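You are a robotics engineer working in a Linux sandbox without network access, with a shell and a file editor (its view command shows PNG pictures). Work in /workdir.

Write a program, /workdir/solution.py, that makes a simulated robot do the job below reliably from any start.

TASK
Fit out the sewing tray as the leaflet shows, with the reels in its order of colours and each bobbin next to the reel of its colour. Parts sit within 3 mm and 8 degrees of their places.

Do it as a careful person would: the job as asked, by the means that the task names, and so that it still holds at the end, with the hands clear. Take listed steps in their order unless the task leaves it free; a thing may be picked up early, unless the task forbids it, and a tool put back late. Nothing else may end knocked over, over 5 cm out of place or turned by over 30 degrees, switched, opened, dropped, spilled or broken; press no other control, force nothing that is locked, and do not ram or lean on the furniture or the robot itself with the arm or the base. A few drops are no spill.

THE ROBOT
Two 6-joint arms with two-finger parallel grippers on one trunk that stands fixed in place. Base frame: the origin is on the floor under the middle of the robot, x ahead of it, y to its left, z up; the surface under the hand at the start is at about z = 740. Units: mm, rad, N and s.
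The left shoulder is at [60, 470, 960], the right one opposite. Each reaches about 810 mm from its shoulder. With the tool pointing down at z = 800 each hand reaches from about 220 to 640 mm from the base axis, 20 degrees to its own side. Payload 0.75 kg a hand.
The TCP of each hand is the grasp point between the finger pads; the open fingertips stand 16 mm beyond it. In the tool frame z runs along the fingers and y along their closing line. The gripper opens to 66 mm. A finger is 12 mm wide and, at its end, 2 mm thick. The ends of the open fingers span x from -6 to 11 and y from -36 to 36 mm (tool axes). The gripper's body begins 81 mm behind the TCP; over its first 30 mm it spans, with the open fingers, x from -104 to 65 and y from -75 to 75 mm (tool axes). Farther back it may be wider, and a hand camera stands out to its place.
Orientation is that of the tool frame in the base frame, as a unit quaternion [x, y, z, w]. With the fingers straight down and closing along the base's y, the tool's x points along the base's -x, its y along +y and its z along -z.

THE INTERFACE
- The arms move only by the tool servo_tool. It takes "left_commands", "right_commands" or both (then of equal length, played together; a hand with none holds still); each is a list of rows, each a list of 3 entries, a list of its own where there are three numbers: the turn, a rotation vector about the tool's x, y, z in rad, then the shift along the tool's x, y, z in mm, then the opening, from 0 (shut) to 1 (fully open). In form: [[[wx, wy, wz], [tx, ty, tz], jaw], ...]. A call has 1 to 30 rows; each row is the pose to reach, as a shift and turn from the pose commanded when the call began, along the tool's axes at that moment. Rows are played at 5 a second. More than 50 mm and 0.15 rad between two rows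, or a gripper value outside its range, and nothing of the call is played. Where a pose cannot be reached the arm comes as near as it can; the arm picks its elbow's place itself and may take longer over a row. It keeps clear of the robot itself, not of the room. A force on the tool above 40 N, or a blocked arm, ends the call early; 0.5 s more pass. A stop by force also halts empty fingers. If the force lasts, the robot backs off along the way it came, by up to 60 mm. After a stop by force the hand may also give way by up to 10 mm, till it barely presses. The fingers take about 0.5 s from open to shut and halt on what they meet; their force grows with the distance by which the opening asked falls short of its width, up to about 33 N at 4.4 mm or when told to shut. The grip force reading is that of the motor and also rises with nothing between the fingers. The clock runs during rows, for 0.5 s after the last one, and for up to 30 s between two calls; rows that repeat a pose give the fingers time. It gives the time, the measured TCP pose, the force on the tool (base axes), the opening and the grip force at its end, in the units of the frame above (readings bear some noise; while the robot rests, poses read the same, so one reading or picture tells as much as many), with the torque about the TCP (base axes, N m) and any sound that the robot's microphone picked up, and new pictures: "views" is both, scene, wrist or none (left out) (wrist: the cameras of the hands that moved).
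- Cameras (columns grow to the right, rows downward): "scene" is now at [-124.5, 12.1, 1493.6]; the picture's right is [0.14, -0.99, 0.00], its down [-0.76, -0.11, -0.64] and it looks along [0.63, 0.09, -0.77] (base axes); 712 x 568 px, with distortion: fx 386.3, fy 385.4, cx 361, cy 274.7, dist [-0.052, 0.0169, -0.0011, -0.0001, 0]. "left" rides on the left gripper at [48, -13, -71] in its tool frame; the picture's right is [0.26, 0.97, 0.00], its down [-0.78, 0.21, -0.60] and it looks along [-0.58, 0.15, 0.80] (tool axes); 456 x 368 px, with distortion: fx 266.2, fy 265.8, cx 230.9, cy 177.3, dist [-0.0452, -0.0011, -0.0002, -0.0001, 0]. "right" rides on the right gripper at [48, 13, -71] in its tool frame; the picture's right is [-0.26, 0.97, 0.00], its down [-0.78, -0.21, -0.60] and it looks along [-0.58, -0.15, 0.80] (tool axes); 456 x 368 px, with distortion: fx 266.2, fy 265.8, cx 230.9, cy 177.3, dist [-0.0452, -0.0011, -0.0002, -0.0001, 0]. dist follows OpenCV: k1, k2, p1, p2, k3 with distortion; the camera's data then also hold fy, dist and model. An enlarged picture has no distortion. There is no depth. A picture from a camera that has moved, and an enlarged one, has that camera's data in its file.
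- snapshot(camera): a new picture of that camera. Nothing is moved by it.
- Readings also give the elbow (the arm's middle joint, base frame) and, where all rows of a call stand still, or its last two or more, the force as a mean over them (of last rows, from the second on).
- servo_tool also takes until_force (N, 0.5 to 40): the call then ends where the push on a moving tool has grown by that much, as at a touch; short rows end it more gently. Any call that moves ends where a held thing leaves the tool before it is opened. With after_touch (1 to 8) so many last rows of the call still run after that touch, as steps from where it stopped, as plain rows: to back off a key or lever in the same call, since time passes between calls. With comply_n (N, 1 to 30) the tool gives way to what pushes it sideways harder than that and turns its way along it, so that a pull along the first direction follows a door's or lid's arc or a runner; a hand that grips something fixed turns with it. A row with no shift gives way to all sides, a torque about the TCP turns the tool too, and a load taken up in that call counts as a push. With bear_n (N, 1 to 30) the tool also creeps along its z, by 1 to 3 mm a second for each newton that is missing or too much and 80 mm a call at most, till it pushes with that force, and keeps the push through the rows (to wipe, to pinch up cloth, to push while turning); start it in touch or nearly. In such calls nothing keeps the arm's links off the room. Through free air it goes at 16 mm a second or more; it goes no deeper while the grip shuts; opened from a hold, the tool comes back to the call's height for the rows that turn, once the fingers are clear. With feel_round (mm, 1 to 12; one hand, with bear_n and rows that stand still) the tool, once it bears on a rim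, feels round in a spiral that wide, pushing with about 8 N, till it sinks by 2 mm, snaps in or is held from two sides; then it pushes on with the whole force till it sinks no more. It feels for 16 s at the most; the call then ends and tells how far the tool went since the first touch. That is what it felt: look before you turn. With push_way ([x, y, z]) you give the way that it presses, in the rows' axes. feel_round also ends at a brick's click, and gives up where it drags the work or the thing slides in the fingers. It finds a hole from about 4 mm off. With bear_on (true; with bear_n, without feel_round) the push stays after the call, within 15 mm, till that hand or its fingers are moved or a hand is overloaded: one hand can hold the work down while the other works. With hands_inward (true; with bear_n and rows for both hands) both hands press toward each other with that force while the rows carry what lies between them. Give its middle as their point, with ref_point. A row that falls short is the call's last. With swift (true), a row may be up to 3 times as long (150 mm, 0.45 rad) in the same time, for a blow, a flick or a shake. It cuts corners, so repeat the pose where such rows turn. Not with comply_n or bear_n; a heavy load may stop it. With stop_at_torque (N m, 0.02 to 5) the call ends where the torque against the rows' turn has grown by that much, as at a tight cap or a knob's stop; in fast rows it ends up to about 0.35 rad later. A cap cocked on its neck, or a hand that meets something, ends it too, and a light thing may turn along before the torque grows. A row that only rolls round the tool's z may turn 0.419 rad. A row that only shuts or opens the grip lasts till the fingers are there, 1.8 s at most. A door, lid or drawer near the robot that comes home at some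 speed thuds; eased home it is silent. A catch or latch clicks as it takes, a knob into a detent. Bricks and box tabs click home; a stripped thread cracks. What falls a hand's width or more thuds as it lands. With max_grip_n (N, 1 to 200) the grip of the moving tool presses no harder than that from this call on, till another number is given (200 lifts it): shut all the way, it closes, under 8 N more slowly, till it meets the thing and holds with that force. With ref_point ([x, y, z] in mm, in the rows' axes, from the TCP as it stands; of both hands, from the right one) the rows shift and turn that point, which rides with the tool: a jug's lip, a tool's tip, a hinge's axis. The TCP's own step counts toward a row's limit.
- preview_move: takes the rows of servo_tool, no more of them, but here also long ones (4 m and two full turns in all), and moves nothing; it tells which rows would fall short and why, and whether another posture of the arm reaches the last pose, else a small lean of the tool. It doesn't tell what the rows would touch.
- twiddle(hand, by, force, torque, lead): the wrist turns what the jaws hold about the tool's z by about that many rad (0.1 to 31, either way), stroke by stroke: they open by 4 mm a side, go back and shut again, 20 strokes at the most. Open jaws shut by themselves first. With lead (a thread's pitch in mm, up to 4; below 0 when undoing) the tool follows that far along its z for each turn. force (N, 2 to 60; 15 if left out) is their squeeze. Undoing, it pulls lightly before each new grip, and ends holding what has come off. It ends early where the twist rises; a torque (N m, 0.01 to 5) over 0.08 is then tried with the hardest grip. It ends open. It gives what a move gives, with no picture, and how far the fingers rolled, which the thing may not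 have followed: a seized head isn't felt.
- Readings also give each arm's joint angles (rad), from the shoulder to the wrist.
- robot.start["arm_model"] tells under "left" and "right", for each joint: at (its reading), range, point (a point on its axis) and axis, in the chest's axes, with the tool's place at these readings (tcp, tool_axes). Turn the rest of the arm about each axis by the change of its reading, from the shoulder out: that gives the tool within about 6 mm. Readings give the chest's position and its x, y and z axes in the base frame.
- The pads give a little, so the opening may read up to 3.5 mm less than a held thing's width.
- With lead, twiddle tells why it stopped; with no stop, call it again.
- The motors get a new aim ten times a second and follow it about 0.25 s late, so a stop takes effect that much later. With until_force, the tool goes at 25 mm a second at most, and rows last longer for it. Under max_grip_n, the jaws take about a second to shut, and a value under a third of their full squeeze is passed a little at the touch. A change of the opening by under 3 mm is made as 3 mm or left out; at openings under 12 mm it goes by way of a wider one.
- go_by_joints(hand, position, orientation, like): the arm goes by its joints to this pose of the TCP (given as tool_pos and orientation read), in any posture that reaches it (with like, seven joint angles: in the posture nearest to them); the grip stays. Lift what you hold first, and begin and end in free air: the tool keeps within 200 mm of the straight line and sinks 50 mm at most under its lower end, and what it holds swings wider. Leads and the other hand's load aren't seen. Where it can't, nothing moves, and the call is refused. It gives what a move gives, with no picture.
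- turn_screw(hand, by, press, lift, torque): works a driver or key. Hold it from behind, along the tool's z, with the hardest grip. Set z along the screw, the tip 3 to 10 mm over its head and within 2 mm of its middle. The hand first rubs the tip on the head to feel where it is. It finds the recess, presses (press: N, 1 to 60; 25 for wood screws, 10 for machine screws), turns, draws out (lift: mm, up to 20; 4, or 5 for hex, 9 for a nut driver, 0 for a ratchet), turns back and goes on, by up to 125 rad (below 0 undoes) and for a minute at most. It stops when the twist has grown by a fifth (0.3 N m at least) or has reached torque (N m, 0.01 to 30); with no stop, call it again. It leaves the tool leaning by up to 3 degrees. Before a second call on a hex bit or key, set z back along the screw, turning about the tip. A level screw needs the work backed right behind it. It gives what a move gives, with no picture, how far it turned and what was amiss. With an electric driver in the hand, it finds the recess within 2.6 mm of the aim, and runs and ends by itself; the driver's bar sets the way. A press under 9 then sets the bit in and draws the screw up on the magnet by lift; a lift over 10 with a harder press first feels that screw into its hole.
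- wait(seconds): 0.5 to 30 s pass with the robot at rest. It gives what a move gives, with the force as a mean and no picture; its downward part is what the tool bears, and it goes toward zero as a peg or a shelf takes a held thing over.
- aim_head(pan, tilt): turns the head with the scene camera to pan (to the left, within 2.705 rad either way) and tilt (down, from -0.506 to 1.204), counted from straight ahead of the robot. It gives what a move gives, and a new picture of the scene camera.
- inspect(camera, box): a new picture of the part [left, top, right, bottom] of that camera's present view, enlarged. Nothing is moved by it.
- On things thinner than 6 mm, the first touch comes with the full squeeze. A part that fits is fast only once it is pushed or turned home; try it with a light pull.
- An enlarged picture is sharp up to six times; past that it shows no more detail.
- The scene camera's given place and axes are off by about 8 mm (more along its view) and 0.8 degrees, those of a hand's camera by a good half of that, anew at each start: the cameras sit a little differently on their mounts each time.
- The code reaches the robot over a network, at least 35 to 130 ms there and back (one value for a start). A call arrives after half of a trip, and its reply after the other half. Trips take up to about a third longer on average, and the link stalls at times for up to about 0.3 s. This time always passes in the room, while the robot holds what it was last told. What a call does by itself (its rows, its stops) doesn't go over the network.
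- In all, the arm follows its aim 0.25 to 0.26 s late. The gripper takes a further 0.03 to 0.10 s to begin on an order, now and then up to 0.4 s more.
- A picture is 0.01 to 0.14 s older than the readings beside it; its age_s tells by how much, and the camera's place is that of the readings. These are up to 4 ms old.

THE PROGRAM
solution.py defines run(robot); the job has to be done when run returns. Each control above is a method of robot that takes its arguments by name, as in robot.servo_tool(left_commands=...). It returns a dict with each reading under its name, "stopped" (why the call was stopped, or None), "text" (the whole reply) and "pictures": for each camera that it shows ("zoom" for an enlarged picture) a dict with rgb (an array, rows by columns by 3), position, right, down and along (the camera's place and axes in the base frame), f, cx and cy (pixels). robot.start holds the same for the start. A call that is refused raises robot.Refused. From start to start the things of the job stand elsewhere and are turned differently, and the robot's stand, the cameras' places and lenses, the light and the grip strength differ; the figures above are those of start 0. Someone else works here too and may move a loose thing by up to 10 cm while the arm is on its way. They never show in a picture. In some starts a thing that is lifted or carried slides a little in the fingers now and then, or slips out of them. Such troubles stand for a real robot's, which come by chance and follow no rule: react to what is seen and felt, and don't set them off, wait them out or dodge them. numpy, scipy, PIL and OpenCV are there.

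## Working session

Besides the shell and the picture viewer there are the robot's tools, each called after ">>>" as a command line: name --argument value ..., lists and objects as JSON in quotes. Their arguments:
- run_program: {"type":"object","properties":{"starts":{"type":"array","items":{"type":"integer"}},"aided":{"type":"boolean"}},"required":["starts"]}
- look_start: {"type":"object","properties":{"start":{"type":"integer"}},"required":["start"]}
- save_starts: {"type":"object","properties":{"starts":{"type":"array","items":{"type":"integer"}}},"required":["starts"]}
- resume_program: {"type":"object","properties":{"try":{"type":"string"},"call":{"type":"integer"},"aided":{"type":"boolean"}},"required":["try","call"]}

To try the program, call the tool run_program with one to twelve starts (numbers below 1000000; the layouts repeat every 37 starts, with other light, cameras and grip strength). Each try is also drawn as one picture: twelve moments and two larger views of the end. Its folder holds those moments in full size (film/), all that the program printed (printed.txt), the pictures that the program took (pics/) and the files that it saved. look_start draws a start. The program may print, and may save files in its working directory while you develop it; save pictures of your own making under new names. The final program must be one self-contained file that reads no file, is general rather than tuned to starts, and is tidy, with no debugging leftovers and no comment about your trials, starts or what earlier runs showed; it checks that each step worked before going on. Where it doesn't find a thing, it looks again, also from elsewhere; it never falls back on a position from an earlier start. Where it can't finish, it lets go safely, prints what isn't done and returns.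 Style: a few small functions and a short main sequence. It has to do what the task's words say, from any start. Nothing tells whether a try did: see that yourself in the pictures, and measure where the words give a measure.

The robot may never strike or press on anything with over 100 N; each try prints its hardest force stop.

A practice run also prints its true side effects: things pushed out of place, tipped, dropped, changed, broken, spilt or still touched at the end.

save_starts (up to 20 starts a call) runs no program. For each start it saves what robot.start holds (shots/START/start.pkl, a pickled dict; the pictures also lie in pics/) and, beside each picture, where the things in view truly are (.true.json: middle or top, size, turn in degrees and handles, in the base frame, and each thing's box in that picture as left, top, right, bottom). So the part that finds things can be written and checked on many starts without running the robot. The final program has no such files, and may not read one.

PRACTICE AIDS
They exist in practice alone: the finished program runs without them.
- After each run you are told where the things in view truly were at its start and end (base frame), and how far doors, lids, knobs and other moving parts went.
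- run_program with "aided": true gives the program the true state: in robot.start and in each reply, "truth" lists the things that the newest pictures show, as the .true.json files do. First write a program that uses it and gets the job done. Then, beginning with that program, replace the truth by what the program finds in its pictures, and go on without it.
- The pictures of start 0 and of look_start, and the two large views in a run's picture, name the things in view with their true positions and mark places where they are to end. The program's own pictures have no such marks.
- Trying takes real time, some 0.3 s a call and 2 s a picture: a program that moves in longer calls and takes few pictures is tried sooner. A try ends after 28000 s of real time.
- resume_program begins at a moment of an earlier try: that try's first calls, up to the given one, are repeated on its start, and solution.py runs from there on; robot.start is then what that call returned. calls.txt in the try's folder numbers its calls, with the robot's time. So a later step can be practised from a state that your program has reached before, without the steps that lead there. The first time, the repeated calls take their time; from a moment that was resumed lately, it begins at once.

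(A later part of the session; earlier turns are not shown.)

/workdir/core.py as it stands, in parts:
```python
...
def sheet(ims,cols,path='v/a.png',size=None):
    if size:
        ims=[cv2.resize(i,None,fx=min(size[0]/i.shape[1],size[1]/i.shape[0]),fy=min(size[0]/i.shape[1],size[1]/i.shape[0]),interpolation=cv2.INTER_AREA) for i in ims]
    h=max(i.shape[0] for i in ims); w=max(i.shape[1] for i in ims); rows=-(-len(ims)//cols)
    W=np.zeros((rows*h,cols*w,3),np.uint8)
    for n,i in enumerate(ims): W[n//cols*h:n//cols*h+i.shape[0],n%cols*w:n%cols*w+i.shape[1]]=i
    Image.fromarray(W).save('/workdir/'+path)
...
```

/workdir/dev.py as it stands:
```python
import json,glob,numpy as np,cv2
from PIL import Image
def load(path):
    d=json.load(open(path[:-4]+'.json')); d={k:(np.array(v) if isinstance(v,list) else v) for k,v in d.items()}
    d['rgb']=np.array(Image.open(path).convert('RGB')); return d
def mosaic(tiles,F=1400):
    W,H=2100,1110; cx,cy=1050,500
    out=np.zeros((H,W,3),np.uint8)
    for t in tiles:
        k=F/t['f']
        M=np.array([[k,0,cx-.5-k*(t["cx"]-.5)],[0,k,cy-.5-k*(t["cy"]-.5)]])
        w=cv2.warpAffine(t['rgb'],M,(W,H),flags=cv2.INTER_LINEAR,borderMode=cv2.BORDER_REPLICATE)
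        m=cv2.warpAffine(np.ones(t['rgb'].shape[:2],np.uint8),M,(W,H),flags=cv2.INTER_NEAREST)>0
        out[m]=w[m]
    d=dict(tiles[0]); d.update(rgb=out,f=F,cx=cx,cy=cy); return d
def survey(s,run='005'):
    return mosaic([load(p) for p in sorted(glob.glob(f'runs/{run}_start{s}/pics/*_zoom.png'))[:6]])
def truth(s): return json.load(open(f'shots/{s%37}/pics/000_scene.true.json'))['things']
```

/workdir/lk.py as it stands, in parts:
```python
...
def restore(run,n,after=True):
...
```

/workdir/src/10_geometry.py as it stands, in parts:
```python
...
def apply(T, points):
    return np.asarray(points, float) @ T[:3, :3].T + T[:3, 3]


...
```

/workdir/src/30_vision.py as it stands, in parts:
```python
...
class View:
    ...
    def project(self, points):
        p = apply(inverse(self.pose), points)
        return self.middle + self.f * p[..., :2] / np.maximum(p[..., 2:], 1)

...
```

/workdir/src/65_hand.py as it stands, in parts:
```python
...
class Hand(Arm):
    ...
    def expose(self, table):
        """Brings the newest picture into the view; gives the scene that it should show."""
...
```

View /workdir/v/a.png

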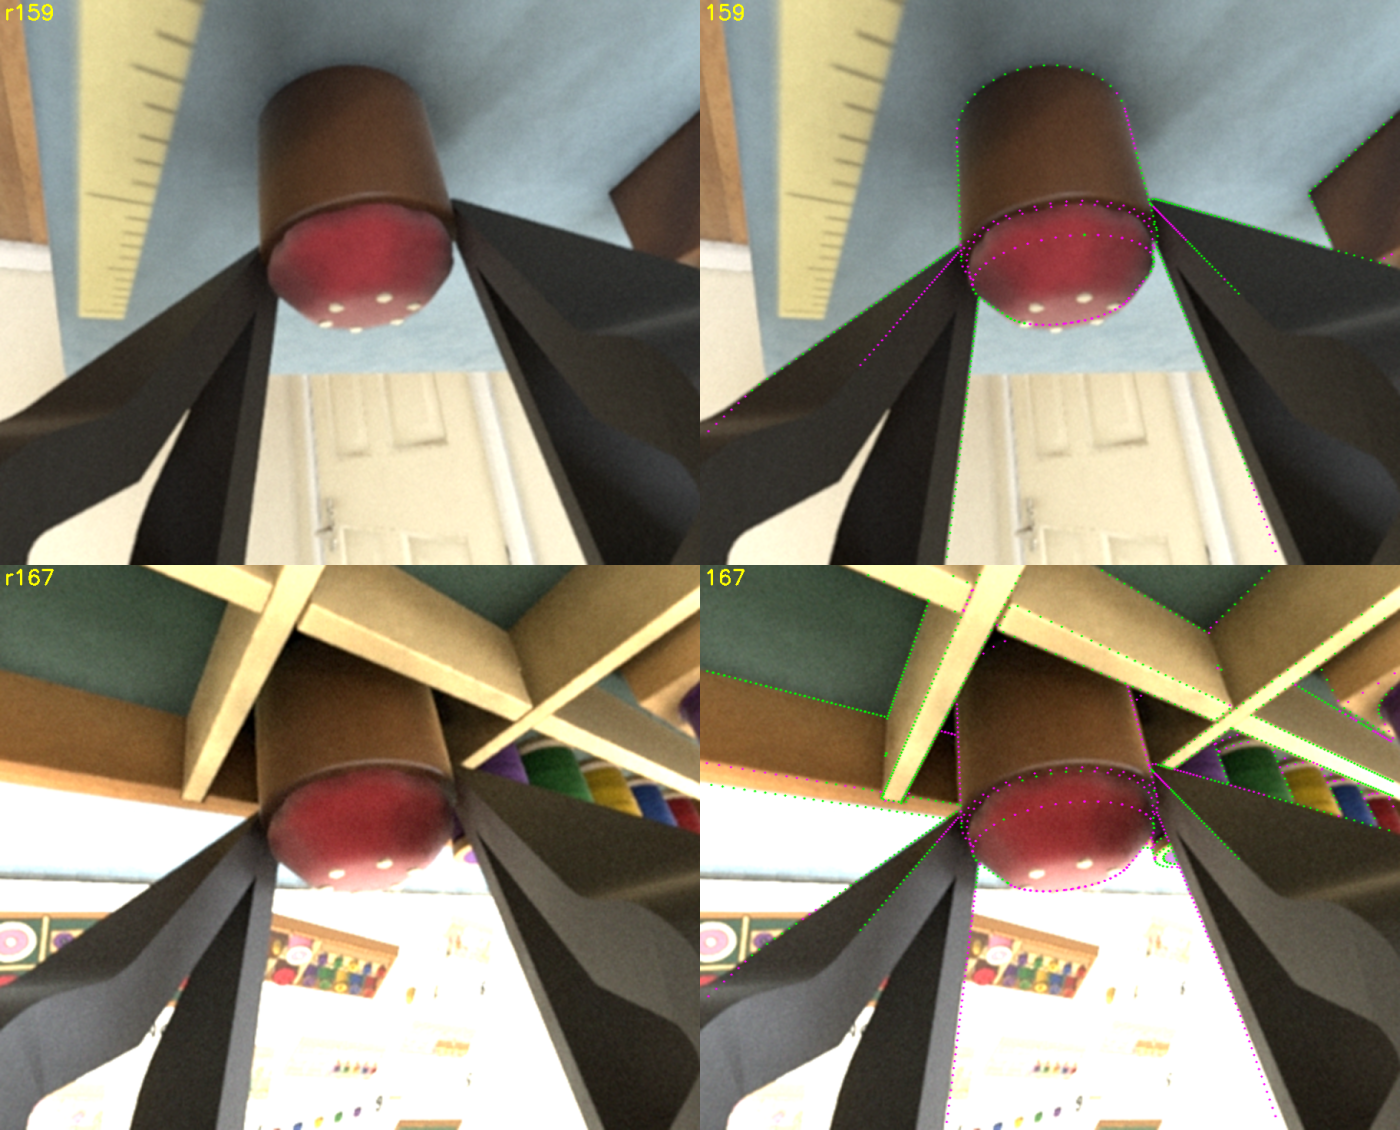

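```bash
cd /workdir && export OMP_NUM_THREADS=1 && grep -n -A32 "PLAN purple bobbin" runs/011_start0/trace.txt | cut -c1-200 | grep -v reach; python3 lk.py 011_start0 r147 147 r154 154
```

```text
374:[454 670s] PLAN purple bobbin left tilt -10 cost 2.2 grip [-0.   -0.    9.48] 
375-[457 675s]   look 146 l corr -0.3 0.4 -0.5 | 0 -2 -3 trat:0.62 lond:1.00 rair:0.24 redb:0.34 blub:0.77 purb:0.99
377-[459 677s]   look 147 l corr 0.0 0.1 0.1 | -0 -0 -0 purb:0.99
379-[463 679s]   look 148 l corr -0.1 0.0 0.1 | 0 0 -0 purb:0.84
380-[465 681s]   look 149 l corr -0.0 -0.1 -0.0 | 0 0 -0 purb:0.91
382-[469 692s]   look 150 l corr -0.3 -0.2 0.0 | -0 -4 2 trat:0.56 racr:0.91 lond:0.63 shod:0.95 blur:0.00 yelr:0.63 grer:0.84 purr:0.91 rair:0.53 greb:0.74
383-[469 692s]   held 0.66 -0.3 0.0 -0.1 | 0 -2 0
385-[471 695s]   look 151 l corr -0.1 0.1 0.1 | -0 -1 1 trat:0.48 racr:0.89 lond:0.72 shod:0.98 blur:0.00 yelr:0.48 grer:0.82 purr:0.87 rair:0.64 yelb:0.29 greb:0.58
386-[471 695s]   held 0.61 -0.3 0.1 -0.2 | 0 -1 0
388-[475 700s]   look 152 l corr -0.1 -0.0 -0.1 | 0 -1 -0 trat:0.43 racr:0.90 lond:0.64 shod:0.98 yelr:0.21 grer:0.82 purr:0.87 rair:0.67 yelb:0.23 greb:0.60
389-[475 700s]   held 0.64 -0.3 0.1 -0.1 | -0 -1 -0
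391-[479 705s]   look 153 l corr -0.1 -0.1 -0.0 | 0 -0 0 trat:0.38 racr:0.99 lond:0.77 shod:0.97 yelr:0.13 grer:0.75 purr:0.82 rair:0.55 yelb:0.27 greb:0.60
392-[479 705s]   held 0.75 -0.3 0.0 -0.1 | -0 -2 -0
393-[479 705s]     engage purple bobbin err 0.5 -0.3 5.7 | -2 -3 -3 F [ 1.3 -1.7  1.9] w 18.7
394-[481 710s]   look 154 l corr -0.2 -0.1 0.2 | -0 -0 0 trat:0.39 racr:0.97 lond:0.93 shod:0.97 yelr:0.03 grer:0.73 purr:0.79 rair:0.54 yelb:0.32 greb:0.63
395-[481 710s]   held 0.59 -0.0 -0.0 -0.1 | -0 -1 -0
396-[481 710s]     down purple bobbin err 0.1 -0.3 -1.0 | -3 1 -1 F [ 1.6 -1.5  6.2] w 18.7
398-[484 714s]   look 155 l corr 0.1 0.2 -0.1 | 1 -1 -0 trat:0.50 racr:0.91 lond:0.65 shod:0.99 yelr:0.66 grer:0.89 purr:0.90 rair:0.67 blub:0.60 yelb:0.58 greb:0.74 purb:0.94
399-[484 714s]     after purple bobbin err -0.1 -0.1 0.0 | -0 -0 0 F [-0.6  0.7 -3.6] w 24.7
400-[484 714s] PLAN pincushion right tilt 30 cost 1.3 grip [ 0.   -0.   34.44] 
401-[490 726s]   look 156 r corr 2.9 -1.2 -0.1 | 5 5 -5 pinp:0.66 blob:0.96
403-[492 728s]   look 157 r corr 0.5 0.0 1.0 | -1 -1 1 pinp:0.56 blob:0.93
405-[494 729s]   look 158 r corr -0.2 0.1 0.6 | 1 -1 0 pinp:0.52 blob:1.00
```

View /workdir/v/a.png

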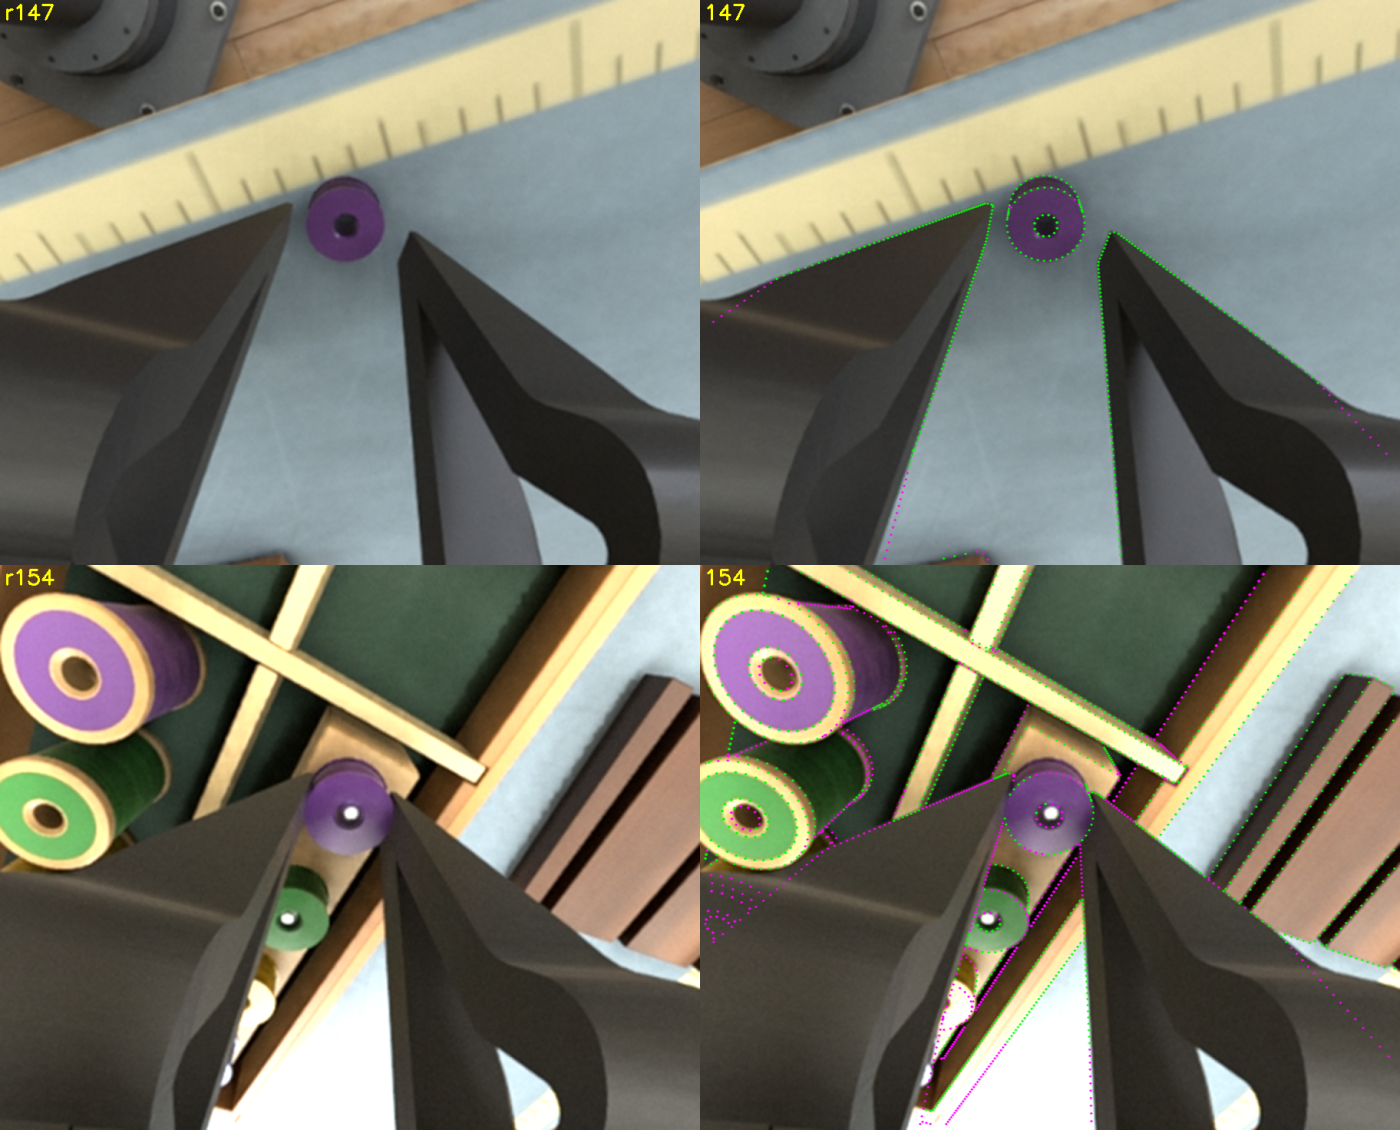

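```bash
cd /workdir && export OMP_NUM_THREADS=1 && cat > t28.py <<'E'
from lk import *
import lk
G=lk.__dict__
import core
def sil(h,n):
    v=h.view; lum=v.rgb[...,2]-v.rgb[...,0]
    return v
ims=[]
for n in (147,158,10,60):
    h,T=restore('011_start0',n); h.expose(T); v=h.view
    im=cv2.resize((v.rgb/v.gain.mean()*1.3).clip(0,255).astype(np.uint8),None,fx=2,fy=2,interpolation=cv2.INTER_CUBIC)
    for f,s in zip(h.fingers,(-1,1)):
        for z,x,y,c in ((-30,17.3,21.8,(0,255,0)),(-36,20,27,(255,0,0)),(-42,22,33,(255,255,0)),(-50,24,40,(0,255,255)),(-22,15.7,18.4,(255,0,255))):
            p=v.project(apply(f.pose,(x,s*y,z)))*2; cv2.circle(im,tuple(p.astype(int)),4,c,-1)
    ims.append(im); print(n,h.side,h.width)
sheet(ims,2,size=(700,565))
E
python3 t28.py
```

```text
147 left 28.9
158 right 54.1
10 left 13.8
60 left 25.5
```

View /workdir/v/a.png

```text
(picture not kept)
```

```bash
cd /workdir && ls src && git init -q 2>/dev/null; cat > .gitignore <<'E'
runs
shots
pics
v
start0
__pycache__
E
git add -A >/dev/null 2>&1; git commit -qm "context 4 start" 2>&1 | tail -1; git log --oneline | head -3; cat src/60_arm.py | head -20
```

```text
10_geometry.py
20_solids.py
25_parts.py
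30_vision.py
40_kinematics.py
50_finding.py
55_table.py
60_arm.py
65_hand.py
70_planning.py
80_handling.py
90_main.py
bash: line 193: git: command not found
# ---------------------------------------------------------------- moving an arm

OPEN = 66.0
SAG, BAND = np.array([0, -13, -2, -2, -2, 0]) * 1e-3, np.array([1.5, 17, 7, 1, 1, 1]) * 1e-3
JOINTS = np.arange(6)


class Arm:
    """Moves an arm through postures, leading each joint by as much as its sag and friction hold it back."""

    def __init__(self, robot, side):
        self.robot, self.side, self.opening = robot, side, OPEN
        self.q = read_joints(robot.start, side)
        self.note(robot.start)
        self.aim, self.adrift = self.q, True
        self.leads, self.ways = SAG + np.outer((-1, 1), BAND), np.ones(6, int)

    def note(self, reply):
        self.reply, self.q, self.width = reply, read_joints(reply, self.side), reply[self.side + '_width']
bash: git: command not found
```

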